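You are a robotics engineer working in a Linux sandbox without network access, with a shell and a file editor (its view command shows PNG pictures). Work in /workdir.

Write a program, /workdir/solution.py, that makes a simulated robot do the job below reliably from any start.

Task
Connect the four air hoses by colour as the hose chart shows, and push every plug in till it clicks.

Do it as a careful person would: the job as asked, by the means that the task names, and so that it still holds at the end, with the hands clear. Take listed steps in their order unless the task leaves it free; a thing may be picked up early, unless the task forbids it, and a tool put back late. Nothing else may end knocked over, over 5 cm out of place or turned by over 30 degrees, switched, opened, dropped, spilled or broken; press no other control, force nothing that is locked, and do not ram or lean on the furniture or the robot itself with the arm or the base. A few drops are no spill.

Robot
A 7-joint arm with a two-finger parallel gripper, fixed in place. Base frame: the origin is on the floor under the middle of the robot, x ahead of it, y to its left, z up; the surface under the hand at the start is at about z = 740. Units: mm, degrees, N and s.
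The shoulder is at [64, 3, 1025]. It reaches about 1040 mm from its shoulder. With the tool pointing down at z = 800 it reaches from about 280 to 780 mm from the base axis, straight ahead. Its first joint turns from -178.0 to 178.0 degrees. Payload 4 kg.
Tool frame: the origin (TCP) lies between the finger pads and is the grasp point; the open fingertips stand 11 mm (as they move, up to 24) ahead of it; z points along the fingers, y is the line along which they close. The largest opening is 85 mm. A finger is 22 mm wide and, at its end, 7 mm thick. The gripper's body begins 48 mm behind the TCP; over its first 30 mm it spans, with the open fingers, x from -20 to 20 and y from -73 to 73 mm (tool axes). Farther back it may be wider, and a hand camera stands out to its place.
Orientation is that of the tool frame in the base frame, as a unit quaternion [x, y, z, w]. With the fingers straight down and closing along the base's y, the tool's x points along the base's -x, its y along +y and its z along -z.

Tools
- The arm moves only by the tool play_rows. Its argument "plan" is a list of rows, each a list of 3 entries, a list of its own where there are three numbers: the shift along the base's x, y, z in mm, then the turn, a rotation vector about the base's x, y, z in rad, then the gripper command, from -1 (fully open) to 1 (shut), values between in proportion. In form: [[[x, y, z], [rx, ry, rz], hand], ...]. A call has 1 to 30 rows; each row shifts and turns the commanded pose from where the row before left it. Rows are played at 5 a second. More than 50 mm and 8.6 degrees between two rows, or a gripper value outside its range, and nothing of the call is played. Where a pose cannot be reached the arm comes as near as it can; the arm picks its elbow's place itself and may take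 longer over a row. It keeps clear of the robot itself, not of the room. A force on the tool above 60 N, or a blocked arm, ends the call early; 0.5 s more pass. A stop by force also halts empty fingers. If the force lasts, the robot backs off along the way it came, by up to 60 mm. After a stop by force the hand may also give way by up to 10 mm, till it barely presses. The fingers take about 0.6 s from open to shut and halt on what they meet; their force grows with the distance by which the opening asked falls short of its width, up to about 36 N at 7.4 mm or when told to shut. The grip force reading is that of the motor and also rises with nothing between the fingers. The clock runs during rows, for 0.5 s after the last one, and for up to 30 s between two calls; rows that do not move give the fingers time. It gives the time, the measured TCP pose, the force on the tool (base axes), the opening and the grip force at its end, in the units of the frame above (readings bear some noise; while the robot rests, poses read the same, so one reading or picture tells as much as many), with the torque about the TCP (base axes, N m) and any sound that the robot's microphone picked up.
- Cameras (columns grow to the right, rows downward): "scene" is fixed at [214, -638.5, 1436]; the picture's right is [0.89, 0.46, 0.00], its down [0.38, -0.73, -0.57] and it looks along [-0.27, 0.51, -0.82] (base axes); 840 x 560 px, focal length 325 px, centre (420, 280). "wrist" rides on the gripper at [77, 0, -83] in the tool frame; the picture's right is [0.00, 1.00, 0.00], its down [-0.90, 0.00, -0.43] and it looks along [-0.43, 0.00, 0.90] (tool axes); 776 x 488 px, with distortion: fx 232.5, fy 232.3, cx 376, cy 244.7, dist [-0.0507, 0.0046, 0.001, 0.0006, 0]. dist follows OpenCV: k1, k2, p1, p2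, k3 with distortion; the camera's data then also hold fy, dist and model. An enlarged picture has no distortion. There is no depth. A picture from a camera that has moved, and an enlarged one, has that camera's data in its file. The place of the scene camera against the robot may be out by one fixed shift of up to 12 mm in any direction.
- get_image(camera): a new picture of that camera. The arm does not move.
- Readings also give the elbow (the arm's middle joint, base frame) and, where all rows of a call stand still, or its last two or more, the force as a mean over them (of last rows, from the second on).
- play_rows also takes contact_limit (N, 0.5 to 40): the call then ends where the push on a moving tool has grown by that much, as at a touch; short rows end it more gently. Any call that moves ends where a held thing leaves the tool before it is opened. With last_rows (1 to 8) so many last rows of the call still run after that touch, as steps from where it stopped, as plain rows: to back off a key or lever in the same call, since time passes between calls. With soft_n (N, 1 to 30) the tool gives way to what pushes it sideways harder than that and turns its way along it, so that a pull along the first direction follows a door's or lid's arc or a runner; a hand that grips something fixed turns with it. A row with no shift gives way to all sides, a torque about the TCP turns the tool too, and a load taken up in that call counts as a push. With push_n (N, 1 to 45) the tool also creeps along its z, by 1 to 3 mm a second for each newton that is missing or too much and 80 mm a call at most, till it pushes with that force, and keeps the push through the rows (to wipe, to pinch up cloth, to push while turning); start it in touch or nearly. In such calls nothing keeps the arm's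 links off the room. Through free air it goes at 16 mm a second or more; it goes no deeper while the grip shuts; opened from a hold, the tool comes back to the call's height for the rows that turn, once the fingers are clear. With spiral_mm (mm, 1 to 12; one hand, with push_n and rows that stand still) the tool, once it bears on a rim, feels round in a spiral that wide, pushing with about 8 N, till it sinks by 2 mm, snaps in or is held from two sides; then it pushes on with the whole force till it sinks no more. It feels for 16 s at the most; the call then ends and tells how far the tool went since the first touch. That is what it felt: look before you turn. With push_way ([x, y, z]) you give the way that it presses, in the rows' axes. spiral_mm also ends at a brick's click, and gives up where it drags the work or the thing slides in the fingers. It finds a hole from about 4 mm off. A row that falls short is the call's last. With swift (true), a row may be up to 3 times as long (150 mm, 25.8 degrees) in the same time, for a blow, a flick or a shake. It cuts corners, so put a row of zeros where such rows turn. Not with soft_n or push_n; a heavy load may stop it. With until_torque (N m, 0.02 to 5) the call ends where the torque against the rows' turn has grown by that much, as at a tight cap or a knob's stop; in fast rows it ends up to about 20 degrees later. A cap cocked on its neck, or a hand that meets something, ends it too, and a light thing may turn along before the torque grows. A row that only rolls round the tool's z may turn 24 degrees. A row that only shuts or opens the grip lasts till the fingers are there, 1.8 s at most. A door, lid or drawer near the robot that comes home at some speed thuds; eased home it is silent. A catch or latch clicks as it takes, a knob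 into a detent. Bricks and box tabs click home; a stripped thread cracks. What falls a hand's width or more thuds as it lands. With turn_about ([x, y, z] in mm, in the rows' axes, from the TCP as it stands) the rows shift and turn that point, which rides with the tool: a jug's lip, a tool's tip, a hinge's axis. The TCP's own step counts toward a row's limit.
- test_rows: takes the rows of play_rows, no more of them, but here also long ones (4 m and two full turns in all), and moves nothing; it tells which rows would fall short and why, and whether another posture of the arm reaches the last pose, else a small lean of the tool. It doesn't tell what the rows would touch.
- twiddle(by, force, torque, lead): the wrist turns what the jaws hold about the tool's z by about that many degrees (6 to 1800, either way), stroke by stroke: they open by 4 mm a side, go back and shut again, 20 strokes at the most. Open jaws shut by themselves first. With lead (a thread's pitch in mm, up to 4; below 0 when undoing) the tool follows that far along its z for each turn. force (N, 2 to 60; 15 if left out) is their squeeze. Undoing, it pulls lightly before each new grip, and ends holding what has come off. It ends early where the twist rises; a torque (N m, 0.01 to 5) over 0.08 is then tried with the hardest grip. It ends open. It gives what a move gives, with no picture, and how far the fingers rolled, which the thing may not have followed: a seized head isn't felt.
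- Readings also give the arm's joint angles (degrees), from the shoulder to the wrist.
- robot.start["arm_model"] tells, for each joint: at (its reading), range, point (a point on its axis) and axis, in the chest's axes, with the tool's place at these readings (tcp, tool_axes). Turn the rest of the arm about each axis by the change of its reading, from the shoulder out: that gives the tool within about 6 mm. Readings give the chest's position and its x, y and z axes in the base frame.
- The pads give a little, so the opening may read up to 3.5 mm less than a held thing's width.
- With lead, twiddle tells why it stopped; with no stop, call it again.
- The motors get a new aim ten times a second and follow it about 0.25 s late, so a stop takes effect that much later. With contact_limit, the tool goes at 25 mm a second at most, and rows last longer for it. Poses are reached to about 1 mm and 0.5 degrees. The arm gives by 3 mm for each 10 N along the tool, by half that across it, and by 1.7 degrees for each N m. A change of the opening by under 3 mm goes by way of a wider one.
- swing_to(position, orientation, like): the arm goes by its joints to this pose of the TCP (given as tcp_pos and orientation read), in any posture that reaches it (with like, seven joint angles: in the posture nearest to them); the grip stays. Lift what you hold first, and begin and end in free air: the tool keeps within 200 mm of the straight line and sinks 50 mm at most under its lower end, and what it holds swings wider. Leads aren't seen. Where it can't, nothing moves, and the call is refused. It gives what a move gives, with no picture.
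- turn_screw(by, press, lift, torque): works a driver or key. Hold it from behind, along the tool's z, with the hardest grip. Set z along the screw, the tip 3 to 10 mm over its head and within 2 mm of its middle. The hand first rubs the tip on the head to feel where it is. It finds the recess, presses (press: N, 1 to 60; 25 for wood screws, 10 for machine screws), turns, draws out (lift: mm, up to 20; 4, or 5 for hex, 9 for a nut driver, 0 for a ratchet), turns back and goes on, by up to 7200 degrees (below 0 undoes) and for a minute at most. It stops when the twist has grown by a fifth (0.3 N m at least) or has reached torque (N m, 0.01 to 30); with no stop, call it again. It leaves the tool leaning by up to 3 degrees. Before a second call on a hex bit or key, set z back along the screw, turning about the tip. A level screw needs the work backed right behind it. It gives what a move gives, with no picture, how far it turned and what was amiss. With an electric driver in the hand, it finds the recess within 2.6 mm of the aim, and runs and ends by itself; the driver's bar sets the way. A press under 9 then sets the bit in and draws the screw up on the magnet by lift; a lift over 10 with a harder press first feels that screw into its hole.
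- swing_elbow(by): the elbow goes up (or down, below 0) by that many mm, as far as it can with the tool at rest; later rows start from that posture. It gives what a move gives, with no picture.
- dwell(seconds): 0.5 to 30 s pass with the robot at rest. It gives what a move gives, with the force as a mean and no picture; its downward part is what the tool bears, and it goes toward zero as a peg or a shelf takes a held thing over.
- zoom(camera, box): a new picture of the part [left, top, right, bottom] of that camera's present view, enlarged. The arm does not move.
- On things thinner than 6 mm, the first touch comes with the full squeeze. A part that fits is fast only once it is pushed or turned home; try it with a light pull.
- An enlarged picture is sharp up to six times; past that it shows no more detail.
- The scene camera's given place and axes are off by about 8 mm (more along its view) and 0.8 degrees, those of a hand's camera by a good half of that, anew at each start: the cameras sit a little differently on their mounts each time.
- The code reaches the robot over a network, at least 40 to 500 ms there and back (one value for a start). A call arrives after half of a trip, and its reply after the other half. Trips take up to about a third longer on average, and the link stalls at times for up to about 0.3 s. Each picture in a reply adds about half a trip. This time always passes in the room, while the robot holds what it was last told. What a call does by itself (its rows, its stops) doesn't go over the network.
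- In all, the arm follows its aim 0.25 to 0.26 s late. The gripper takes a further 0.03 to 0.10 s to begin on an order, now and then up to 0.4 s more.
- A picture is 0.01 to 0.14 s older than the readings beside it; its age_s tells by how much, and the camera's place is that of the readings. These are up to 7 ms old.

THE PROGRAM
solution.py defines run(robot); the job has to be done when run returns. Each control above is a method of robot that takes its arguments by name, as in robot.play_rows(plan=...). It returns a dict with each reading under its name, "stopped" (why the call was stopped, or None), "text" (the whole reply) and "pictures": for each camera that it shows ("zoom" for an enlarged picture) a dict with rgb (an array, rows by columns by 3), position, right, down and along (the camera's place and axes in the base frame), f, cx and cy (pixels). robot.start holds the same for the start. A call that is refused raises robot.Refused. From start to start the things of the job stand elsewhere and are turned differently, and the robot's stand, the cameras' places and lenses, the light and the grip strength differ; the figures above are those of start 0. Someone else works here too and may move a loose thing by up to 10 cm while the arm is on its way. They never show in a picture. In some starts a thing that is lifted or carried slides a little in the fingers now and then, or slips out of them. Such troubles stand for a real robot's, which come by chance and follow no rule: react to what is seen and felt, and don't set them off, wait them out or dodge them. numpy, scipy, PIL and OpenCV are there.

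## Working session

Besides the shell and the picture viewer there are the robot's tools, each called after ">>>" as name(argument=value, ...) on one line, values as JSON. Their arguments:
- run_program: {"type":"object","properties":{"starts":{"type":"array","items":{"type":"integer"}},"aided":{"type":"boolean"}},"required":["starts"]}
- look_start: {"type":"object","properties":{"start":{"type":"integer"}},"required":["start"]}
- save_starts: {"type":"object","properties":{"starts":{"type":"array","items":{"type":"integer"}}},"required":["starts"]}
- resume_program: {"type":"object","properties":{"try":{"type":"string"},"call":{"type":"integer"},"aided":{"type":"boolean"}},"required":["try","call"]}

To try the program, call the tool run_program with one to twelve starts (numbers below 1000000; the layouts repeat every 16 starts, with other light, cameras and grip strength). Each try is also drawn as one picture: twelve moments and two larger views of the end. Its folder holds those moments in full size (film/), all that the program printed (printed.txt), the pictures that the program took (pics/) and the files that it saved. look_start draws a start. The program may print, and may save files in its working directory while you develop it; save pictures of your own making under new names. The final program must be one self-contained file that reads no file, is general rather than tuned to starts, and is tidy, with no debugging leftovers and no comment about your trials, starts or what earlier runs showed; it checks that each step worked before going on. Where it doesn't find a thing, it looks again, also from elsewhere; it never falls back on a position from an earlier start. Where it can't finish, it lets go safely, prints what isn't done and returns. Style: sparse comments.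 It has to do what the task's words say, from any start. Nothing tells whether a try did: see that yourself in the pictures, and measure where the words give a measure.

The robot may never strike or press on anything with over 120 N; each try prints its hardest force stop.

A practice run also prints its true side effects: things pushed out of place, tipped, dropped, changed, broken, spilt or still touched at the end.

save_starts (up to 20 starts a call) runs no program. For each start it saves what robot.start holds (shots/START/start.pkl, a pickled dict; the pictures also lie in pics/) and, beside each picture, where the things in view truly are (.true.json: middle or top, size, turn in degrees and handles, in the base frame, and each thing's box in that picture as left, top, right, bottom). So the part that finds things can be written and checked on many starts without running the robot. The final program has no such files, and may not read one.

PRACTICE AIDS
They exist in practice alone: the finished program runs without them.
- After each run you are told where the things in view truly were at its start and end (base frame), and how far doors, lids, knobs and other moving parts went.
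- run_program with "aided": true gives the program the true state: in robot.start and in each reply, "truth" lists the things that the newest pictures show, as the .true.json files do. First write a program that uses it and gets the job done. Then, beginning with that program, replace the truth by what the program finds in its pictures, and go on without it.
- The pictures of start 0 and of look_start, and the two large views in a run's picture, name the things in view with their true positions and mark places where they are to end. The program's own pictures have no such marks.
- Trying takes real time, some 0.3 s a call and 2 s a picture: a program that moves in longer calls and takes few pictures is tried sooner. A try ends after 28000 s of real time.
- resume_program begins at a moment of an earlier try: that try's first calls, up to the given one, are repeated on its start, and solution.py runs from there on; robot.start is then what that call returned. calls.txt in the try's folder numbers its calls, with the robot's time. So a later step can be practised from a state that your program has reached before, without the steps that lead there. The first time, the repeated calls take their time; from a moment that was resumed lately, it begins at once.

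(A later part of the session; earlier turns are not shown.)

```bash
cd /workdir && cat src/a_core.py src/b_move.py
```

```text
"""Connect four air hoses as the hose chart shows and click every plug home."""
import contextlib
import functools
import itertools
from collections import namedtuple

import cv2
import numpy as np
from PIL import Image, ImageDraw, ImageFont
from scipy import ndimage
from scipy.optimize import least_squares, linear_sum_assignment
from scipy.sparse.csgraph import connected_components, dijkstra
from scipy.spatial import cKDTree
from scipy.spatial.transform import Rotation as Rot

UP = np.array([0., 0., 1.])
COLOURS = ("red", "green", "blue", "black")
VALVE, GRIPPER, CYLINDER = "1234", "AB", "CD"

# Sizes of the parts in mm. A plug's place is the middle of its hexagon.
TABLE_GUESS = 740.
PORT_HEIGHT, BLOCK_HEIGHT, PORT_PITCH, LABEL_OFFSET = 56.5, 42.5, 60., 25.
HEX_FLAT, HEX_CORNER, HEX_HALF = 7., 8.08, 12.
SLEEVE_RADIUS, SLEEVE_FOOT, COLLAR_RADIUS, COLLAR_FOOT = 8.8, 16., 7.7, 3.5
NOSE_RADIUS, NOSE_END, FERRULE_RADIUS, FERRULE_END = 4., 24., 4.5, -22.
CHART_WIDTH, CHART_HEIGHT, CHART_LEAN = 420., 305., np.radians(29)
CHART_CIRCLES = np.array([[x, 214.] for x in (-102, -34, 34, 102)]
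                         + [[x, 74.] for x in (-142, -74, 68, 136)])
# Boxes round the middle of a block's ports: left, right, front, back, height.
BLOCK_BOXES = {
    VALVE: [(-119, 119, -36, 22, 43), (-112, 112, 20, 52, 40), (-146, 146, -35, 28, 5)],
    GRIPPER: [(-56, 56, -38, 20, 43), (-56, 56, -47, -36, 34), (-45, 45, -88, -40, 32), (-71, 71, -35, 27, 5)],
    CYLINDER: [(-47, 47, -34, 20, 43), (46, 77, -12, 8, 32), (-47, 47, -46, 38, 5)],
}
FINGER_TIP, FINGER_HALF = 24., 11.
CAMERA = np.array([77., 0., -83.])
CAMERA_AXES = np.array([[0, -0.903, -0.429], [1, 0, 0], [0, -0.429, 0.903]])
CAMERA_AIM = np.array([-0.32, 0., 0.947])
SEATED, HOVER, TETHER, TAUT, ARCH, IN_THE_OPEN = 12., 22., 340., 250., 225., 85.
PLUG_WIDTHS, HOSE_WIDTHS = (11.5, 17.3), (0.9, 10.)
SURE, LIKELY, PROUD = 0.6, 0.5, 0.45
PATIENCE_S = 6000

Pose = namedtuple("Pose", "p R")
# With a `lead`, it stands for a place on the hose that many mm behind the plug.
Plug = namedtuple("Plug", "centre axis roll score free lead", defaults=(0., 0., UP, 0.))
Way = namedtuple("Way", "cost poses postures approach")
Move = namedtuple("Move", "cost plug hold opening end easy twist port way", defaults=(0., None, None))


class Trouble(Exception):
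    """A step did not work out."""


class Impasse(Trouble):
    """There is no step to try."""


def unit(v):
    v = np.asarray(v, float)
    return v / np.sqrt((v * v).sum(-1, keepdims=True) + 1e-18)


def dist(a, b):
    return np.linalg.norm(np.subtract(a, b), axis=-1)


def flat(v):
    return np.asarray(v, float) * [1, 1, 0]


def heading(deg):
    a = np.radians(deg)
    return np.stack([np.cos(a), np.sin(a), np.zeros_like(a)], -1)


def bearing(v):
    return np.degrees(np.arctan2(v[..., 1], v[..., 0]))


def wrap(deg):
    return (deg + 180) % 360 - 180


def angle_between(a, b):
    return np.degrees(np.arccos(np.clip(np.sum(unit(a) * unit(b), -1), -1, 1)))


def ramp(x, low, high):
    return np.clip((x - low) / (high - low), 0, 1)


def frame(z, x):
    z = unit(z)
    x = unit(x - z * (z @ x))
    return np.column_stack([x, np.cross(z, x), z])


def aimed(yaw, tilt):
    """Axes whose z leans by `tilt` from straight down towards the heading `yaw`; y is level."""
    s, c = np.sin(np.radians(tilt)), np.cos(np.radians(tilt))
    return frame(heading(yaw) * s - UP * c, heading(yaw) * c + UP * s)


def aim_of(R):
    yaw = bearing(np.cross(UP, R[:, 1]))
    return yaw, np.degrees(np.arctan2(R[:, 2] @ heading(yaw), -R[2, 2]))


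def turn(axis, deg):
    return Rot.from_rotvec(unit(axis) * np.radians(deg)).as_matrix()


def plane_turn(angle, i, j):
    m = np.zeros(np.shape(angle) + (3, 3))
    m[..., 3 - i - j, 3 - i - j] = 1
    m[..., i, i] = m[..., j, j] = np.cos(angle)
    m[..., j, i], m[..., i, j] = np.sin(angle), -np.sin(angle)
    return m


def rz(angle):
    return plane_turn(angle, 0, 1)


def ry(angle):
    return plane_turn(angle, 2, 0)


def rotation_between(Ra, Rb):
    return Rot.from_matrix(Rb @ Ra.T).as_rotvec()


def between(a, b, step=35., degrees=10.):
    """Poses on the straight way from a (left out) to b."""
    w = rotation_between(a.R, b.R)
    n = int(max(dist(a.p, b.p) / step, np.degrees(np.linalg.norm(w)) / degrees)) + 1
    return [Pose(a.p + (b.p - a.p) * t, Rot.from_rotvec(w * t).as_matrix() @ a.R)
            for t in np.arange(1, n + 1) / n]


def steps(length, step=40.):
    n = int(length / step) + 1
    return np.arange(1, n + 1) / n


def shifted(pose, by):
    return Pose(pose.p + by, pose.R)


def sample(image, uv):
    uv = np.clip(uv, -1e4, 1e4).astype(np.float32)
    return cv2.remap(image, uv[..., 0], uv[..., 1], cv2.INTER_LINEAR)


def grid(origin, right, up, half_w, half_h, step):
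    """Points of a plane, laid out as a picture."""
    a = np.arange(-half_w, half_w + step / 2, step)[None, :, None]
    b = np.arange(half_h, -half_h - step / 2, -step)[:, None, None]
    return origin + a * right + b * up


class View:
    """A picture with its camera; `mount` corrects how the camera sits on the hand."""

    def __init__(self, picture, hand=None, mount=np.zeros(6)):
        self.picture, self.hand, self.rgb = picture, hand, picture["rgb"]
        axes = np.column_stack([picture[k] for k in ("right", "down", "along")])
        self.pos = picture["position"] + axes @ mount[:3]
        self.axes = axes @ Rot.from_rotvec(mount[3:]).as_matrix()
        self.f = np.array([picture["f"], picture.get("fy", picture["f"])])
        self.centre = np.array([picture["cx"], picture["cy"]])
        self.dist = picture.get("dist")

    def remounted(self, mount):
        return View(self.picture, self.hand, mount)

    def depth(self, points):
        return (points - self.pos) @ self.axes[:, 2]

    def scale(self, points):
        return self.f[0] / np.maximum(self.depth(points), 1)

    def project(self, points):
        c = (points - self.pos) @ self.axes
        xy = c[..., :2] / np.maximum(c[..., 2:], 1e-3)
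        if self.dist is not None:
            k1, k2, p1, p2, k3 = self.dist
            x, y = xy[..., 0], xy[..., 1]
            r = np.minimum(x * x + y * y, 9)
            xy = np.stack([x * k + 2 * p1 * x * y + p2 * (r + 2 * x * x),
                           y * k + 2 * p2 * x * y + p1 * (r + 2 * y * y)], -1)
        return xy * self.f + self.centre

    def rays(self, uv):
        xy = (uv - self.centre) / self.f
        if self.dist is not None and len(xy):
            xy = cv2.undistortPoints(xy[:, None], np.eye(3), np.array(self.dist))[:, 0]
        return unit(np.column_stack([xy, np.ones(len(xy))]) @ self.axes.T)

    def cut(self, points):
        return sample(self.rgb, self.project(points))

    def unhidden(self, boxes=()):
        """Mask of the pixels that neither the hand nor the given boxes cover."""
        mask = np.ones(self.rgb.shape[:2], np.uint8)
        c = (self.hand[:, :3] - self.pos) @ self.axes
        balls = self.hand[(c[:, 2] > self.hand[:, 3]) & (c[:, 2] > 0.4 * np.linalg.norm(c, axis=1))]
        for uv, r in zip(self.project(balls[:, :3]), self.scale(balls[:, :3]) * balls[:, 3]):
            cv2.circle(mask, (int(uv[0]), int(uv[1])), int(1.15 * r + 1 + self.f[0] / 80), 0, -1)
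        for centre, axes, half in boxes:
            points = centre + (np.array(list(itertools.product(np.linspace(-1, 1, 7), repeat=3))) * (half + 2)) @ axes.T
            points = points[self.depth(points) > 0.35 * dist(points, self.pos)]
            if len(points):
                cv2.fillConvexPoly(mask, cv2.convexHull(self.project(points).astype(np.int32)), 0)
        return mask

    def sees(self, points, boxes=()):
        ahead = self.depth(points) > 0.35 * dist(points, self.pos)
        return (sample(self.unhidden(boxes), self.project(points)) > 0) & ahead


class Arm:
    """The arm as shoulder, elbow and wrist; exact enough to choose postures."""

    SWIVELS = np.arange(-90, 91, 10.)

    def __init__(self, start):
        model = start["arm_model"]
        points = np.array(model["point"]) + start["chest position"]
        self.shoulder = np.array([points[0, 0], points[0, 1], points[1, 2]])
        self.upper, self.fore = dist(points[3], points[1]), dist(points[5], points[3])
        self.hand = dist(model["tcp"], model["point"][5])
        self.low, self.high = np.array(model["range"]).T
        self.low[3] = 16

    def forward(self, q):
        q = np.radians(q)
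        a = rz(q[..., 0]) @ ry(q[..., 1])
        b = a @ rz(-q[..., 2]) @ ry(q[..., 3])
        c = b @ rz(-q[..., 4]) @ ry(q[..., 5]) @ rz(np.pi - q[..., 6])
        elbow = self.shoulder + self.upper * a[..., 2]
        wrist = elbow + self.fore * b[..., 2]
        return Pose(wrist + self.hand * c[..., 2], c), elbow, wrist

    def inverse(self, pose):
        """Postures that reach the pose, and how awkward each is."""
        d = pose.p - self.hand * pose.R[:, 2] - self.shoulder
        span = np.linalg.norm(d)
        bend = (span ** 2 - self.upper ** 2 - self.fore ** 2) / (2 * self.upper * self.fore)
        if abs(bend) >= 1:
            return np.zeros((0, 7)), np.zeros(0)
        d = d / span
        side = unit(np.cross(UP, d))
        swivel = np.radians(self.SWIVELS)[:, None]
        out = np.cos(swivel) * np.cross(d, side) + np.sin(swivel) * side
        c = (span ** 2 + self.upper ** 2 - self.fore ** 2) / (2 * span * self.upper)
        u = c * d + np.sqrt(1 - c * c) * out
        q1, q2 = np.arctan2(u[:, 1], u[:, 0]), np.arccos(u[:, 2])
        a = rz(q1) @ ry(q2)
        f = np.einsum("nij,ni->nj", a, span * d - self.upper * u)
        q3, q4 = -np.arctan2(f[:, 1], f[:, 0]), np.full(len(u), np.arccos(bend))
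        m = (a @ rz(-q3) @ ry(q4)).transpose(0, 2, 1) @ pose.R
        q5, q6 = -np.arctan2(m[:, 1, 2], m[:, 0, 2]), np.arccos(np.clip(m[:, 2, 2], -1, 1))
        q7 = np.pi - np.arctan2(m[:, 2, 1], -m[:, 2, 0])
        q = np.degrees(np.column_stack([q1, q2, q3, q4, q5, q6, q7]))
        q = wrap(np.vstack([q, q * [1, 1, 1, 1, 1, -1, 1] + [0, 0, 0, 0, 180, 0, 180]]))
        slack = np.minimum(q - self.low, self.high - q).min(1)
        cost = ((np.tile(self.SWIVELS, 2) / 55) ** 2 + 2 * ramp(slack, 22, 5)
                + 2 * ramp(abs(q[:, 5]), 25, 5) + 2 * ramp(abs(q[:, 2]), 90, 130))
        return q[slack > 5], cost[slack > 5]

    def reachable(self, pose):
        """The pose, moved in or out if the wrist would be too far or too near."""
        d = pose.p - self.hand * pose.R[:, 2] - self.shoulder
        span = np.clip(np.linalg.norm(d), 285, self.upper + self.fore - 18)
        return shifted(pose, unit(flat(d)) * np.sqrt(max(span ** 2 - d[2] ** 2, 0)) - flat(d))

    def links(self, q):
        _, elbow, wrist = self.forward(q)
        parts = [self.shoulder + (elbow - self.shoulder) * t for t in (0.7, 1)]
        parts += [elbow + (wrist - elbow) * t for t in (0.25, 0.5, 0.75)]
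        centres = np.stack(parts, -2)
        return np.concatenate([centres, np.full(centres.shape[:-1] + (1,), 58.)], -1)


N_TIPS = 24


@functools.lru_cache(64)
def hand_model(width):
    """Spheres (x, y, z, radius) in the tool frame; the first N_TIPS are the pads."""
    y = width / 2
    balls = [(x, s * (y + 3.5), z, 3.5)
             for s in (-1, 1) for x in (-7.5, 0, 7.5) for z in (20.5, 12, 3, -7)]
    for s in (-1, 1):
        balls += [(0, s * (y + 8), 6, 8), (0, s * (y + 10), -6, 10), (0, s * (y + 8), -24, 18),
                  (0, s * (y + 24), -24, 14), (0, s * (0.55 * y + 40), -44, 16),
                  (0, s * (0.25 * y + 51), -66, 16), (0, s * 24, -46, 19), (0, s * 26, -78, 22),
                  (-42, s * 12, -95, 15), (-42, s * 12, -112, 15),
                  (81, s * 9, -96, 19), (61, s * 30, -153, 19)]
    balls += [(0, 0, -66, 21), (52, 0, -113, 9), (61, 0, -153, 19), (0, 0, -122, 40),
              (0, 0, -165, 41), (0, 0, -210, 41), (0, 0, -255, 46), (0, 0, -310, 54)]
    return np.array(balls, float)


def plug_model(centre, axis):
    return np.array([[*(centre + s * axis), r]
                     for s, r in ((20, 4.5), (7, 8.3), (0, 8.3), (-7, 8.3), (-18, 5))])


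def placed(balls, pose):
    centres = np.einsum("...ij,nj->...ni", pose.R, balls[:, :3]) + pose.p[..., None, :]
    return np.concatenate([centres, np.broadcast_to(balls[:, 3:], centres.shape[:-1] + (1,))], -1)


def stacked(poses):
    return Pose(np.array([q.p for q in poses]), np.array([q.R for q in poses]))


class World:
    """What is known of the bench, for keeping clear of it."""

    def __init__(self, shoulder):
        self.shoulder, self.table = shoulder, TABLE_GUESS
        self.ports, self.seated, self.traces, self.boxes, self.chart_boxes = {}, {}, {}, [], []
        self.chart = self.middle = self.right = self.back = self.hoses = None

    def set_ports(self, ports, back):
        self.ports = ports
        self.middle = np.mean(list(ports.values()), 0)
        self.table = self.middle[2] - PORT_HEIGHT
        self.back, self.right = back, np.cross(back, UP)
        self.boxes = []
        for names, boxes in BLOCK_BOXES.items():
            row = np.array([ports[n] for n in names])
            right = unit(flat(row[-1] - row[0]))
            axes = frame(UP, right * np.sign(right @ self.right))
            foot = row.mean(0) - PORT_HEIGHT * UP
            for x0, x1, y0, y1, h in boxes:
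                self.boxes.append((foot + axes @ [(x0 + x1) / 2, (y0 + y1) / 2, h / 2], axes,
                                   np.array([x1 - x0, y1 - y0, h]) / 2))

    def set_chart(self, chart):
        self.chart = foot, right, up = chart
        self.chart_boxes = [
            (foot + up * CHART_HEIGHT / 2, frame(up, right), np.array([CHART_WIDTH / 2 + 8, 9, CHART_HEIGHT / 2 + 8])),
            (foot + np.cross(UP, right) * 115 + UP * 30, frame(UP, right), np.array([CHART_WIDTH / 2 + 8, 85, 30]))]

    def gap(self, balls, table=True, skip=None):
        """Distance of each sphere from the hard things, but for the port `skip`."""
        p = balls[..., :3].reshape(-1, 3)
        posts = np.array([[*self.shoulder + 60 * UP, 70]] + [
            [*top[:2], top[2] + 40 * (name in self.seated), 9.5] for name, top in self.ports.items() if name != skip])
        out = np.hypot(p[:, :1] - posts[:, 0], p[:, 1:2] - posts[:, 1]) - posts[:, 3]
        d = np.hypot(np.maximum(out, 0), np.maximum(p[:, 2:] - posts[:, 2], 0)).min(1)
        if self.boxes:
            centres, axes, halves = (np.array(v) for v in zip(*self.boxes, *self.chart_boxes))
            e = abs((p - centres[:, None]) @ axes) - halves[:, None]
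            outside = np.maximum(e, 0)
            inside = np.minimum(np.maximum(np.maximum(e[..., 0], e[..., 1]), e[..., 2]), 0)
            d = np.minimum(d, (np.sqrt(np.einsum("bni,bni->bn", outside, outside)) + inside).min(0))
        if table:
            d = np.minimum(d, p[:, 2] - self.table)
        return d.reshape(balls.shape[:-1]) - balls[..., 3]

    def plug_in(self, name, colour):
        """Note a seated plug; a finished hose counts as an upright arch till it is seen again."""
        other = self.anchor(colour)
        self.seated[name] = colour
        if other is not None:
            t = np.linspace(0, np.pi, 60)[:, None]
            span = flat(self.ports[name] - other)
            self.traces[colour] = other + span * (1 - np.cos(t)) / 2 + UP * (ARCH - 34) * np.sin(t)

    def room_at(self, point):
        return float(self.gap(np.r_[point, 0], table=False))

    def floor_under(self, point, reach):
        """The height of the table or of the highest block within reach of a place."""
        return max([self.table] + [centre[2] + half[2] for centre, axes, half in self.boxes
                                   if (abs((point - centre) @ axes) < half + reach)[:2].all()])

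    def hemmed_in(self, plugs):
        """The plugs, the one with the least room round it first."""
        return sorted(plugs, key=lambda plug: self.room_at(plug.centre))

    def outward(self, place):
        return self.right * (1 if (place - self.middle) @ self.right > 0 else -1)

    def anchor(self, colour):
        """Where the hose leaves its seated plug, if it has one."""
        tops = [self.ports[name] + (SEATED - FERRULE_END) * UP for name, c in self.seated.items() if c == colour]
        return tops[0] if tops else None

    def hose_gap(self, balls):
        if self.hoses is None:
            return np.full(balls.shape[:-1], 1e3)
        return np.minimum(self.hoses.query(balls[..., :3], distance_upper_bound=120)[0], 120) - balls[..., 3]

    def mind_hoses(self, colour=None, plug=None):
        """Choose the traced hoses to keep clear of: all but one colour, or all but one plug of it."""
        parts = [np.zeros((0, 3))] + [p for c, p in self.traces.items() if c != colour]
        if plug is not None and colour in self.traces:
            own, reach = self.traces[colour], 30 if plug.lead else 17
            along = np.clip((own - plug.centre) @ plug.axis, -reach, reach)
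            parts.append(own[dist(own, plug.centre + along[:, None] * plug.axis) > (18 if plug.lead else 12)])
        points = np.vstack(parts)
        self.hoses = cKDTree(points) if len(points) else None

    def top_near(self, place, reach):
        """The height of the highest hose or block within reach of a place."""
        points = np.vstack([self.middle] + list(self.traces.values()))
        return max(points[dist(flat(points), flat(place)) < reach, 2].max(initial=0), self.middle[2] + 35)


class Mover:
    """Moves the arm, works the fingers and takes pictures."""

    def __init__(self, robot):
        self.robot, self.start, self.state = robot, robot.start, robot.start
        self.arm = Arm(robot.start)
        self.world = World(self.arm.shoulder)
        self.opening = robot.start["width"]
        self.mount = np.zeros(6)
        self.sounds = []

    @property
    def pose(self):
        return Pose(np.array(self.state["tcp_pos"]), Rot.from_quat(self.state["orientation"]).as_matrix())

    @property
    def joints(self):
        return np.array(self.state["joint angles"])

    @property
    def width(self):
        return self.state["width"]

    @property
    def force(self):
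        return np.array(self.state["contact_force"])

    def call(self, control, **arguments):
        try:
            reply = getattr(self.robot, control)(**arguments)
        except self.robot.Refused as refusal:
            trace(control, arguments, {"refused": refusal})  # dbg
            raise Trouble(f"{control} was refused: {refusal}") from None
        if "heard" in reply:
            self.sounds.append(str(reply["heard"]))
        if "tcp_pos" in reply:
            self.state = reply
        trace(control, arguments, reply)  # dbg
        return reply

    def row(self, shift=(0, 0, 0), rotation=(0, 0, 0)):
        return [[float(v) for v in shift], [float(v) for v in rotation],
                float(np.clip(1 - 2 * self.opening / 85, -1, 1))]

    def grip(self, opening):
        self.opening = opening
        self.call("play_rows", plan=[self.row()] * 2)

    def glide(self, poses, limit=None, step=40.):
        """Go straight from pose to pose; false if something stopped the arm."""
        rows, last = [], self.pose
        for goal in poses:
            for pose in between(last, goal, step, 7.):
                rows.append(self.row(pose.p - last.p, rotation_between(last.R, pose.R)))
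                last = pose
        options = {} if limit is None else {"contact_limit": limit}
        for i in range(0, len(rows), 30):
            reply = self.call("play_rows", plan=rows[i:i + 30], **options)
            if reply["stopped"] or "out of reach" in reply["text"]:
                return False
        return True

    def trim(self, pose, tolerance):
        for _ in range(2):
            if dist(self.pose.p, pose.p) > tolerance:
                self.glide([pose], 4)

    def settle(self, pose):
        """Make up the last few millimetres to a pose; the joints do that more exactly than rows."""
        self.trim(pose, 4)
        if 0.5 < dist(self.pose.p, pose.p) < 6:
            try:
                self.swing(pose, self.joints)
            except Trouble:
                self.trim(pose, 1.5)

    def swing(self, pose, q):
        reply = self.call("swing_to", position=[float(v) for v in pose.p], like=[float(v) for v in q],
                          orientation=[float(v) for v in Rot.from_matrix(pose.R).as_quat()])
        if reply["stopped"]:
            raise Trouble(f"the arm was stopped: {reply['stopped']}")

    def postures(self, pose):
        q, cost = self.arm.inverse(pose)
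        if len(q):
            links = self.arm.links(q)
            keep = self.world.gap(links).min(1) > 15
            keep &= (links[:, 1, :3] - self.arm.shoulder) @ unit(flat(pose.p - self.arm.shoulder)) > -60
            q, cost = q[keep], cost[keep]
        return q, cost

    def track(self, poses, start, pull=1.):
        """The cheapest smooth run of postures along the poses, with its cost; None if there is none."""
        layers, total = [], None
        for pose in poses:
            q, cost = self.postures(pose)
            if not len(q):
                return None
            if total is None:
                total, parent = cost + pull * abs(q - start).max(1) / 60, None
            else:
                change = q[:, None] - layers[-1][0]
                steps = total + (change ** 2).sum(2) / 1500 + 1e4 * (abs(change).max(2) > 38)
                total, parent = steps.min(1) + cost * 4 / len(poses), steps.argmin(1)
            layers.append((q, parent))
            if total.min() >= 1e4:
                return None
        i, run = total.argmin(), []
        for q, parent in reversed(layers):
            run.append(q[i])
            i = None if parent is None else parent[i]
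        return run[::-1], total.min()

    def follow(self, poses, run, tries=1):
        """Glide along tracked poses, putting the elbow back where it strays; returns how many were passed.

        After a touch it goes on, up to `tries` times in all, unless something keeps pulling.
        """
        done = 0
        while done < len(poses) and tries:
            part = poses[done:done + 4]
            if self.glide(part, 4):
                done += len(part)
                if run and done < len(poses) and abs(self.joints - run[done - 1]).max() > 25:
                    self.mend_posture(part[-1], run[done - 1])
            else:
                note("stopped", self.state["stopped"], self.force, self.width)  # dbg
                done += int(np.argmin([dist(self.pose.p, pose.p) for pose in part]))
                tries -= 1
                if np.linalg.norm(self.force) > 3 or self.width < 0.5:
                    break
        return done

    def mend_posture(self, pose, q):
        """Bring the arm into the posture q; failing that, raise the elbow as high as it is there."""
        with contextlib.suppress(Trouble):
            if self.swing_margin(self.joints, q, hoses=False) > 0:
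                return self.swing(pose, q)
        lower = self.arm.forward(q)[1][2] - self.arm.forward(self.joints)[1][2]
        with contextlib.suppress(Trouble):
            if lower > 8:
                self.call("swing_elbow", by=float(lower))
                note("ELBOW", lower, np.round(self.joints - q))  # dbg

    def pursue(self, poses, tries):
        """Follow poses for which no postures were planned; true if the last is reached."""
        run = self.track(poses, self.joints, 6)
        return self.follow(poses, run and run[0], tries) == len(poses)

    def swing_margin(self, a, b, hoses=True):
        """How much room is to spare when the joints go evenly from a to b."""
        q = np.linspace(a, b, int(abs(b - a).max() / 3) + 2)
        pose = self.arm.forward(q)[0]
        hand = placed(hand_model(self.width), pose)
        balls = np.concatenate([hand, self.arm.links(q)], 1)
        room = self.world.gap(balls).min(1)
        if hoses:
            room = np.minimum(room, self.world.hose_gap(balls).min(1) + 8)
        if self.world.chart is None:
            room = np.minimum(room, (hand[..., 2] - hand[..., 3]).min(1) - self.world.table - 245)
        moved = np.minimum(dist(pose.p, pose.p[0]), dist(pose.p, pose.p[-1]))
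        need = np.minimum(min(room[0], room[-1]) - 4 + 0.15 * moved, 28)
        return (room - need).min()

    def route(self, goal, q):
        """Postures by way of which the arm gets to q through free air."""
        def raised(pose, near, height):
            if height == 0:
                return [near]
            for inward in (0, 70, 140):
                pull = unit(flat(self.arm.shoulder - pose.p))
                options, cost = self.postures(shifted(pose, UP * height + pull * inward))
                if len(options):
                    return [near, options[(abs(options - near).max(1) / 25 + cost).argmin()]]
            return None

        best, heights = None, (0, 70, 150, 260)
        for h0, h1 in sorted(itertools.product(heights, heights), key=sum):
            out, back = raised(self.pose, self.joints, h0), raised(goal, q, h1)
            if out is None or back is None:
                continue
            way = out + back[::-1]
            legs = list(zip(way, way[1:]))
            margin = min(self.swing_margin(a, b) for a, b in legs)
            if margin > 0:
                return way
            hard = min(self.swing_margin(a, b, hoses=False) for a, b in legs)
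            margin += 10 * min(hard, 0)
            if hard > -8 and (best is None or margin > best[0]):
                best = margin, way
        if best is None:
            raise Trouble("no free way for the arm")
        return best[1]

    def travel(self, goal, q):
        way = self.route(goal, q)
        stops = []
        for a, b in zip(way, way[1:]):
            stops += list(np.linspace(a, b, int(abs(b - a).max() / 75) + 2)[1:])
        for stop in stops[:-1]:
            self.swing(self.arm.forward(stop)[0], stop)
        self.swing(goal, q)

    def go_to_any(self, choices):
        """Travel to the handiest of the (pose, cost) choices that has room."""
        ranked = []
        for pose, extra in sorted(choices, key=lambda choice: choice[1]):
            if len(ranked) >= 120:
                break
            q, cost = self.postures(pose)
            if not len(q):
                continue
            hand = placed(hand_model(self.width), pose)
            if self.world.gap(hand).min() < 35 or self.world.hose_gap(hand).min() < 25:
                continue
            cost = cost + extra + abs(q - self.joints).max(1) / 45
            ranked.append((cost.min(), pose, q[cost.argmin()]))
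        for _, pose, q in sorted(ranked, key=lambda r: r[0])[:8]:
            try:
                return self.travel(pose, q)
            except Trouble as trouble:
                note("travel:", trouble)  # dbg
                continue
        raise Trouble("no free place to look from")

    def look_at(self, target, distances, way=-UP, facing=None, floor=0., show=None):
        """Put the camera where it sees the target along `way`, the fingers above `floor`.

        It is turned so that the hand hides few of the points `show`.
        """
        choices = []
        for k, distance in enumerate(distances):
            for lean, side in [(0, 0)] + [(12, s) for s in range(0, 360, 90)]:
                sight = turn(heading(side), lean) @ unit(way)
                eye = target - sight * distance
                for yaw in range(0, 360, 20):
                    R = frame(sight, heading(yaw)) @ frame(CAMERA_AIM, np.array([1., 0, 0])).T
                    place = eye - R @ CAMERA
                    pose = self.arm.reachable(Pose(np.r_[place[:2], max(place[2], floor)], R))
                    wrong = dist(pose.p, place) / 12 + (0 if facing is None else abs(wrap(yaw - facing)) / 10)
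                    if show is not None:
                        x, y, z = (((show - pose.p) @ R - CAMERA) @ CAMERA_AXES).T
                        hidden = (y > 0.06 * z + 0.75 * np.maximum(abs(x) - 0.3 * z, 0)) | (abs(y) > 0.9 * z)
                        wrong += 8 * np.mean(hidden | (abs(x) > 1.35 * z))
                    choices.append((pose, 1.5 * k + lean / 10 + wrong))
        self.go_to_any(choices)

    def view(self, reply):
        picture = next(iter(reply["pictures"].values()))
        return View(picture, placed(hand_model(self.width), self.pose), self.mount)

    def picture(self):
        return self.view(self.call("get_image", camera="wrist"))

    def zoom(self, points, margin):
        """An enlarged picture of the points with `margin` mm round them."""
        start = Pose(np.array(self.start["tcp_pos"]), Rot.from_quat(self.start["orientation"]).as_matrix())
        points = np.atleast_2d(points)
        then = (points - self.pose.p) @ self.pose.R @ start.R.T + start.p
        lens = View(self.start["pictures"]["wrist"], None, self.mount)
        uv, pad = lens.project(then), margin * lens.scale(then)[:, None]
        size = np.array(lens.rgb.shape[1::-1])
        low, high = np.clip((uv - pad).min(0), 0, size), np.clip((uv + pad).max(0), 0, size)
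        half = size / 2 * np.clip(((high - low) / size).max(), 1 / 6.5, 1)
        middle = np.clip((low + high) / 2, half, size - half)
        box = [int(v) for v in np.r_[middle - half, middle + half]]
        return self.view(self.call("zoom", camera="wrist", box=box))
```

```bash
cd /workdir && cat src/c_survey.py
```

```text
def edge_tensor(rgb, sigma):
    f = cv2.GaussianBlur(np.log(rgb.astype(np.float32) + 12), (0, 0), sigma)
    gx, gy = cv2.Sobel(f, -1, 1, 0) / 8, cv2.Sobel(f, -1, 0, 1) / 8
    return np.dstack([(gx * gx - gy * gy).mean(2), (2 * gx * gy).mean(2), (gx * gx + gy * gy).mean(2)])


def ring_map(rgb, step, radii=(4.4, 7.7), blur=0.6, spread=0.5, faint=0.02):
    """How well the edges round each pixel follow circles of these radii (mm)."""
    t = edge_tensor(rgb, blur / step)
    strength = t[..., 2] + (faint * step) ** 2
    reach = int((max(radii) + 3 * spread) / step)
    x, y = np.meshgrid(*[np.arange(-reach, reach + 1) * step] * 2)
    w = sum(np.exp(-0.5 * ((np.hypot(x, y) - r) / spread) ** 2) / r for r in radii)
    w, a = w / w.sum(), 2 * np.arctan2(y, x)
    return (cv2.filter2D(t[..., 0] / strength, -1, (w * np.cos(a)).astype(np.float32))
            + cv2.filter2D(t[..., 1] / strength, -1, (w * np.sin(a)).astype(np.float32)))


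def peaks(score, size, least):
    rows, cols = np.nonzero((score == ndimage.maximum_filter(score, size)) & (score > least))
    order = np.argsort(-score[rows, cols])
    return rows[order], cols[order]


def yellowness(rgb):
    r, g, b = np.moveaxis(rgb.astype(np.float32) + 8, -1, 0)
    return ramp((g - b) / g, 0.28, 0.42) * (g > 0.55 * r) * (r > 0.95 * g) * (r > 110)


def excess(rgb, colour):
    r, g, b = np.moveaxis(rgb.astype(np.float32) + 8, -1, 0)
    if colour == "red":
        return (r - np.maximum(g, b) - 1.5 * np.maximum(g - b, 0)) / r
    if colour == "green":
        return (g - np.maximum(r, b)) / g + 0.06
    return (b - np.maximum(r, g)) / b - 0.02


def colourness(rgb, colour, dark=80.):
    """From 0 to 1, how much each pixel has the colour; `dark` is the brightest black."""
    if colour != "black":
        return ramp(excess(rgb, colour), 0.14, 0.28)
    top, low = rgb.max(-1).astype(np.float32) + 8, rgb.min(-1).astype(np.float32) + 8
    return ramp(top, 1.25 * dark, 0.85 * dark) * ramp((top - low) / (top + 20), 0.35, 0.22)


def glyph(mask):
    """The ink of a label, cropped and brought to one size."""
    rows, cols = np.nonzero(mask > 0.5)
    if len(rows) < 8:
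        return np.zeros(24 * 24)
    crop = mask[rows.min():rows.max() + 1, cols.min():cols.max() + 1].astype(np.float32)
    crop = cv2.GaussianBlur(cv2.resize(crop, (24, 24), interpolation=cv2.INTER_AREA), (0, 0), 1.2)
    return unit((crop - crop.mean()).ravel())


def read_labels(patches, letters):
    """Give each patch one of the letters; also returns the mean likeness."""
    font, models, seen = ImageFont.load_default(60), [], []
    for letter in letters:
        sheet = Image.new("L", (90, 90))
        ImageDraw.Draw(sheet).text((20, 8), letter, 255, font, stroke_width=2)
        models.append(glyph(np.array(sheet) / 255))
    for patch in patches:
        grey = patch.astype(np.float32).mean(2)
        ink = ramp(grey, np.percentile(grey, 75), np.percentile(grey, 3) - 1)
        parts, _ = ndimage.label(ink > 0.45)
        h, w = parts.shape
        core = np.bincount(parts[h // 4:-h // 4, w // 4:-w // 4].ravel(), minlength=2)
        seen.append(glyph(ink * ndimage.binary_dilation(parts == 1 + core[1:].argmax(), iterations=2)))
    likeness = np.array(seen) @ np.array(models).T
    rows, cols = linear_sum_assignment(-likeness)
    return [letters[c] for c in cols], likeness[rows, cols].mean()


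def yellow_spots(view, shoulder):
    """Places within reach that may be the yellow gripper block."""
    points = grid(flat(shoulder) + UP * (TABLE_GUESS + 35), heading(0), heading(90), 1000, 1000, 4.)
    mask = (yellowness(view.cut(points)) > 0.5) & view.sees(points)
    parts, count = ndimage.label(ndimage.binary_opening(ndimage.binary_closing(mask), iterations=2))
    spots = []
    for k in range(1, count + 1):
        blob = points[parts == k]
        if 1200 < 16 * len(blob) < 22000 and np.ptp(blob, axis=0).max() < 230:
            spots.append(blob.mean(0))
    return [s for s in spots if 250 < dist(flat(s), flat(shoulder)) < 660]


def find_rings(view, near):
    """Places round `near` that look like the top of a port, and how much so."""
    points = grid(flat(near) + UP * (TABLE_GUESS + PORT_HEIGHT), heading(0), heading(90), 340, 340, 0.6)
    score = ring_map(view.cut(points), 0.6) * view.sees(points)
    rows, cols = peaks(score, 15, 0.42)
    return points[rows[:40], cols[:40]], score[rows[:40], cols[:40]]


def name_ports(view, rings, worth):
    """The eight ports by name and the way in which their labels stand, or None."""
    def label_patch(ring, back):
        middle = ring - back * LABEL_OFFSET - UP * (PORT_HEIGHT - BLOCK_HEIGHT)
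        return view.cut(grid(middle, np.cross(back, UP), back, 9.5, 9, 0.3))

    quads, pairs = [], []
    for i, j in itertools.combinations(range(len(rings)), 2):
        span = dist(rings[i], rings[j])
        if abs(span - PORT_PITCH) < 4:
            pairs.append([i, j])
        if abs(span - 3 * PORT_PITCH) < 10:
            gaps = [dist(rings, rings[i] + (rings[j] - rings[i]) * t) for t in (0, 1 / 3, 2 / 3, 1)]
            if max(g.min() for g in gaps) < 3.5:
                quads.append([g.argmin() for g in gaps])
    if not quads:
        return None
    quad = max(quads, key=lambda q: worth[q].sum())
    along = unit(rings[quad[-1]] - rings[quad[0]])
    readings = []
    for back in (np.cross(UP, along), np.cross(along, UP)):
        names, likeness = read_labels([label_patch(rings[i], back) for i in quad], VALVE)
        readings.append((likeness, names, back))
    likeness, names, back = max(readings, key=lambda r: r[0])
    note("valve labels", names, [round(float(r[0]), 2) for r in readings], worth[quad].round(2))  # dbg
    if likeness < 0.45:
        return None
    ports = dict(zip(names, rings[quad]))
    options = {GRIPPER: [], CYLINDER: []}
    for pair in pairs:
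        way = np.cross(UP, unit(rings[pair[1]] - rings[pair[0]]))
        if abs((rings[pair[0]] - rings[quad[0]]) @ back) > 70 and abs(way @ back) > 0.8:
            patches = [label_patch(rings[i], way * np.sign(way @ back)) for i in pair]
            names, likeness = max((read_labels(patches, letters) for letters in options), key=lambda r: r[1])
            note("labels", [(n, round(float(x), 2)) for n, x in (read_labels(patches, letters) for letters in options)], worth[pair].round(2))  # dbg
            if likeness > 0.45:
                options["".join(sorted(names))].append((likeness + worth[pair].mean(), names, pair))
    if not all(options.values()):
        return None
    for found in options.values():
        _, names, pair = max(found, key=lambda option: option[0])
        ports.update(zip(names, rings[pair]))
    return ports, back


def chart_frame(foot, yaw):
    back = heading(yaw)
    return foot, np.cross(back, UP), back * np.sin(CHART_LEAN) + UP * np.cos(CHART_LEAN)


def chart_points(chart, xy):
    foot, right, up = (np.asarray(v)[..., None, :] for v in chart)
    return foot + xy[:, :1] * right + xy[:, 1:] * up


def find_chart(view, world):
    """The chart's foot and axes, found by its eight circles, or None."""
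    foot = np.mean([world.ports[n] for n in VALVE], 0) - UP * PORT_HEIGHT + world.back * 100
    yaw = bearing(world.back)
    for spread, reach in ((1.6, (260, 130, 36)), (0.9, (14, 24, 5)), (0.7, (4, 6, 1.5))):
        origin, right, up = chart_frame(foot, yaw)
        points = grid(origin + up * 150, right, up, 460, 230, 1.)
        score = ring_map(view.cut(points), 1., (16.,), 1.0, spread) * view.sees(points)
        score = cv2.GaussianBlur(cv2.dilate(score, np.ones((3, 3))), (0, 0), spread)
        counts = (105, 27, 25) if spread > 1 else (15, 13, 11)
        u, v, w = (a.ravel() for a in np.meshgrid(*[np.linspace(-r, r, n) for r, n in zip(reach, counts)]))
        feet = foot + u[:, None] * right + v[:, None] * heading(yaw)
        rays = chart_points(chart_frame(feet, yaw + w), CHART_CIRCLES) - view.pos
        normal = np.cross(right, up)
        hits = view.pos - points[0, 0] + rays * (((origin - view.pos) @ normal) / (rays @ normal))[..., None]
        uv = np.stack([hits @ right, -hits @ up], -1)
        worth = np.concatenate([sample(score, part) for part in np.array_split(uv, 8)])
        best = worth.mean(1).argmax()
        foot, yaw = feet[best], yaw + w[best]
    note("chart", foot, yaw, worth[best].round(2))  # dbg
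    return chart_frame(foot, yaw) if worth[best].min() > 0.3 else None


def read_chart(view, chart):
    """For each colour the valve port and the other port that its line joins, or None."""
    _, right, up = chart
    circles = chart_points(chart, CHART_CIRCLES)
    patches = [view.cut(grid(c, right, up, 10.5, 12.5, 0.4)) for c in circles]
    upper, sure_upper = read_labels(patches[:4], VALVE)
    lower, sure_lower = read_labels(patches[4:], GRIPPER + CYLINDER)
    paper = np.median(view.cut(grid(circles.mean(0), right, up, 150, 40, 5.)).max(2))
    share = np.zeros((4, 4, 4))
    for i, j in itertools.product(range(4), range(4)):
        line = view.cut(np.linspace(circles[i], circles[4 + j], 50)[None, 7:-7])
        share[:, i, j] = [colourness(line, colour, 0.5 * paper).mean() for colour in COLOURS]
    ends = [np.unravel_index(s.argmax(), s.shape) for s in share]
    note("chart read", upper, lower, round(sure_upper, 2), round(sure_lower, 2), np.sort(share.reshape(4, -1))[:, -2:].round(2).tolist())  # dbg
    if (min(sure_upper, sure_lower) < 0.45 or share.max((1, 2)).min() < 0.55
            or any(len(set(side)) < 4 for side in zip(*ends))):
        return None
    return {colour: (upper[i], lower[j]) for colour, (i, j) in zip(COLOURS, ends)}


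def centre_ring(view, guess, reach):
    """The pixel at which the port near `guess` shows, or None."""
    points = grid(guess, heading(0), heading(90), reach + 10, reach + 10, 0.2)
    if unit(view.pos - guess)[2] < 0.72 or not view.sees(guess + 11 * heading(np.arange(0, 360, 45.))[None]).all():
        return None
    score = ring_map(view.cut(points), 0.2, blur=0.35, spread=0.45, faint=0.05)[50:-50, 50:-50]
    if score.max() < 0.42:
        return None
    top = score >= 0.96 * score.max()
    return view.project(points[50:-50, 50:-50][top].mean(0))


def calibrate(views, ports):
    """Fit the camera's mount and the ports' places to views from several sides."""
    names = sorted(ports)
    neighbours = [(names.index(a), names.index(b)) for a, b in
                  itertools.combinations(names, 2) if abs(dist(ports[a], ports[b]) - PORT_PITCH) < 6]
    x = np.r_[np.zeros(6), np.ravel([ports[n] for n in names])]

    def misfit(x):
        places = x[6:].reshape(-1, 3)
        mounted = [v.remounted(x[:6]) for v in views]
        shown = [v.project(places) for v in mounted]
        return np.concatenate([(shown[i][j] - uv) / mounted[i].scale(places[j]) for i, j, uv in seen] + [
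            x[:3] / 60, x[3:6] / 0.1, 2 * (places[:, 2] - places[:, 2].mean()),
            [3 * (dist(places[a], places[b]) - PORT_PITCH) for a, b in neighbours]])

    for reach in (20, 7, 3, 2):
        seen = []
        for i, view in enumerate(views):
            for j, place in enumerate(x[6:].reshape(-1, 3)):
                uv = centre_ring(view.remounted(x[:6]), place, reach)
                if uv is not None:
                    seen.append((i, j, uv))
        fit = least_squares(misfit, x, loss="cauchy" if reach < 10 else "soft_l1",
                            f_scale=reach / 10, x_scale="jac", max_nfev=60)
        x = fit.x
    errors = np.linalg.norm(fit.fun[:2 * len(seen)].reshape(-1, 2), axis=1)
    counts = np.bincount([j for (_, j, _), e in zip(seen, errors) if e < 0.8], minlength=len(names))
    doubt = np.sqrt(np.diag(np.linalg.pinv(fit.jac.T @ fit.jac)))[:3].max()
    note("calibration", x[:3], np.degrees(x[3:6]), "z", x[8], "err", np.percentile(errors, [50, 90, 100]), counts, doubt)  # dbg
    good = counts.min() >= 2 and np.median(errors) < 0.45 and doubt < 6
    return x[:6], dict(zip(names, x[6:].reshape(-1, 3))), good


def find_bench(mover):
    """Look down beside anything yellow, then from place to place, till all ports are found."""
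    shoulder, high = mover.arm.shoulder, TABLE_GUESS + 300
    if mover.pose.p[2] < high:
        mover.glide([shifted(mover.pose, UP * (high - mover.pose.p[2]))])
    base, ahead = flat(shoulder) + UP * (TABLE_GUESS + 35), bearing(mover.pose.p - shoulder)
    views = mover.picture(), View(mover.start["pictures"]["scene"], np.zeros((0, 4)))
    spots = sorted((s for view in views for s in yellow_spots(view, shoulder)), key=lambda s: dist(s, base))
    aims = [s + turn(UP, -60) @ unit(s - base) * 92 for s in spots if abs(wrap(bearing(s - base) - ahead)) < 90]
    aims += [base + 520 * heading(ahead + swing) for swing in (0, -30, 30, -60, 60, -15, 15, -45, 45, -80, 80)]
    tried = []
    while aims and len(tried) < 24:
        aim = aims.pop(0)
        out = unit(flat(aim - base))
        aim, side = base + out * np.clip((aim - base) @ out, 380, 660), np.cross(out, UP)
        before = sum(dist(aim, other) < 60 for other in tried)
        if before > 2:
            continue
        tried.append(aim)
        # Each further look at a place is from another side, in case of glare.
        try:
            mover.look_at(aim, (370, 410), 0.1 * out + (0, 0.25, -0.25)[before] * side - UP, bearing(out), high)
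        except Trouble:
            continue
        view = mover.zoom(grid(aim, side, out, 200, 150, 100.).reshape(-1, 3), 20)
        keep("bench", (view.picture, view.hand, aim))  # dbg
        rings, worth = find_rings(view, aim)
        found = name_ports(view, rings, worth)
        note("aim", aim, before, len(rings), bool(found))  # dbg
        if found:
            return mover.world.set_ports(*found)
        paired = (abs(dist(rings[:, None], rings) - PORT_PITCH) < 4).any(1)
        if paired.any():
            aims.insert(0, rings[paired][:8].mean(0))
    raise Trouble("the valve block, the gripper and the cylinder were not found")


def study_chart(mover):
    world = mover.world
    valve = np.mean([world.ports[n] for n in VALVE], 0)
    for aside, distance in ((0, 400), (-130, 430), (130, 430), (0, 480)):
        aim = valve + world.back * 170 + UP * 70 + world.right * aside
        try:
            mover.look_at(aim, (distance, distance - 40, distance + 40), world.back * 0.75 - UP * 0.66,
                          bearing(world.back), world.table + 290)
        except Trouble:
            continue
        view = mover.zoom(np.array([aim - world.right * 300, aim + world.right * 300]), 70)
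        chart = find_chart(view, world)
        links = chart and read_chart(view, chart)
        if links:
            world.set_chart(chart)
            return view, links
    raise Trouble("the hose chart could not be read")


def measure_ports(mover):
    world, views = mover.world, []
    rows = [np.array([world.ports[n] for n in names]) for names in (VALVE, GRIPPER + CYLINDER)]
    ahead = bearing(world.middle - mover.arm.shoulder)
    stations = [(0, 0, 0, 250), (-75, 0.4, 0, 240), (-130, 0, 0.1, 330), (75, -0.4, 0, 240), (130, 0, 0.1, 250),
                (30, 0, 0.3, 300), (-40, -0.3, 0, 300), (100, 0.3, 0, 300), (-100, 0, 0, 230)]
    for k, (yaw, sideways, onward, distance) in enumerate(stations):
        way = -UP + world.right * sideways + world.back * onward
        try:
            mover.look_at(world.middle, (distance, distance + 40, distance + 80), way, ahead + yaw)
        except Trouble:
            continue
        mover.call("dwell", seconds=0.5)
        views += [mover.zoom(row, 28) for row in rows]
        if k >= 4:
            mover.mount, ports, good = calibrate(views, world.ports)
            if good:
                return world.set_ports(ports, world.back)
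    raise Trouble("the ports could not be measured")


def survey(mover):
    """Find and measure the ports and the chart; returns what the chart asks for."""
    find_bench(mover)
    view, links = study_chart(mover)
    measure_ports(mover)
    world = mover.world
    world.set_chart(find_chart(view.remounted(mover.mount), world) or world.chart)
    return links
```

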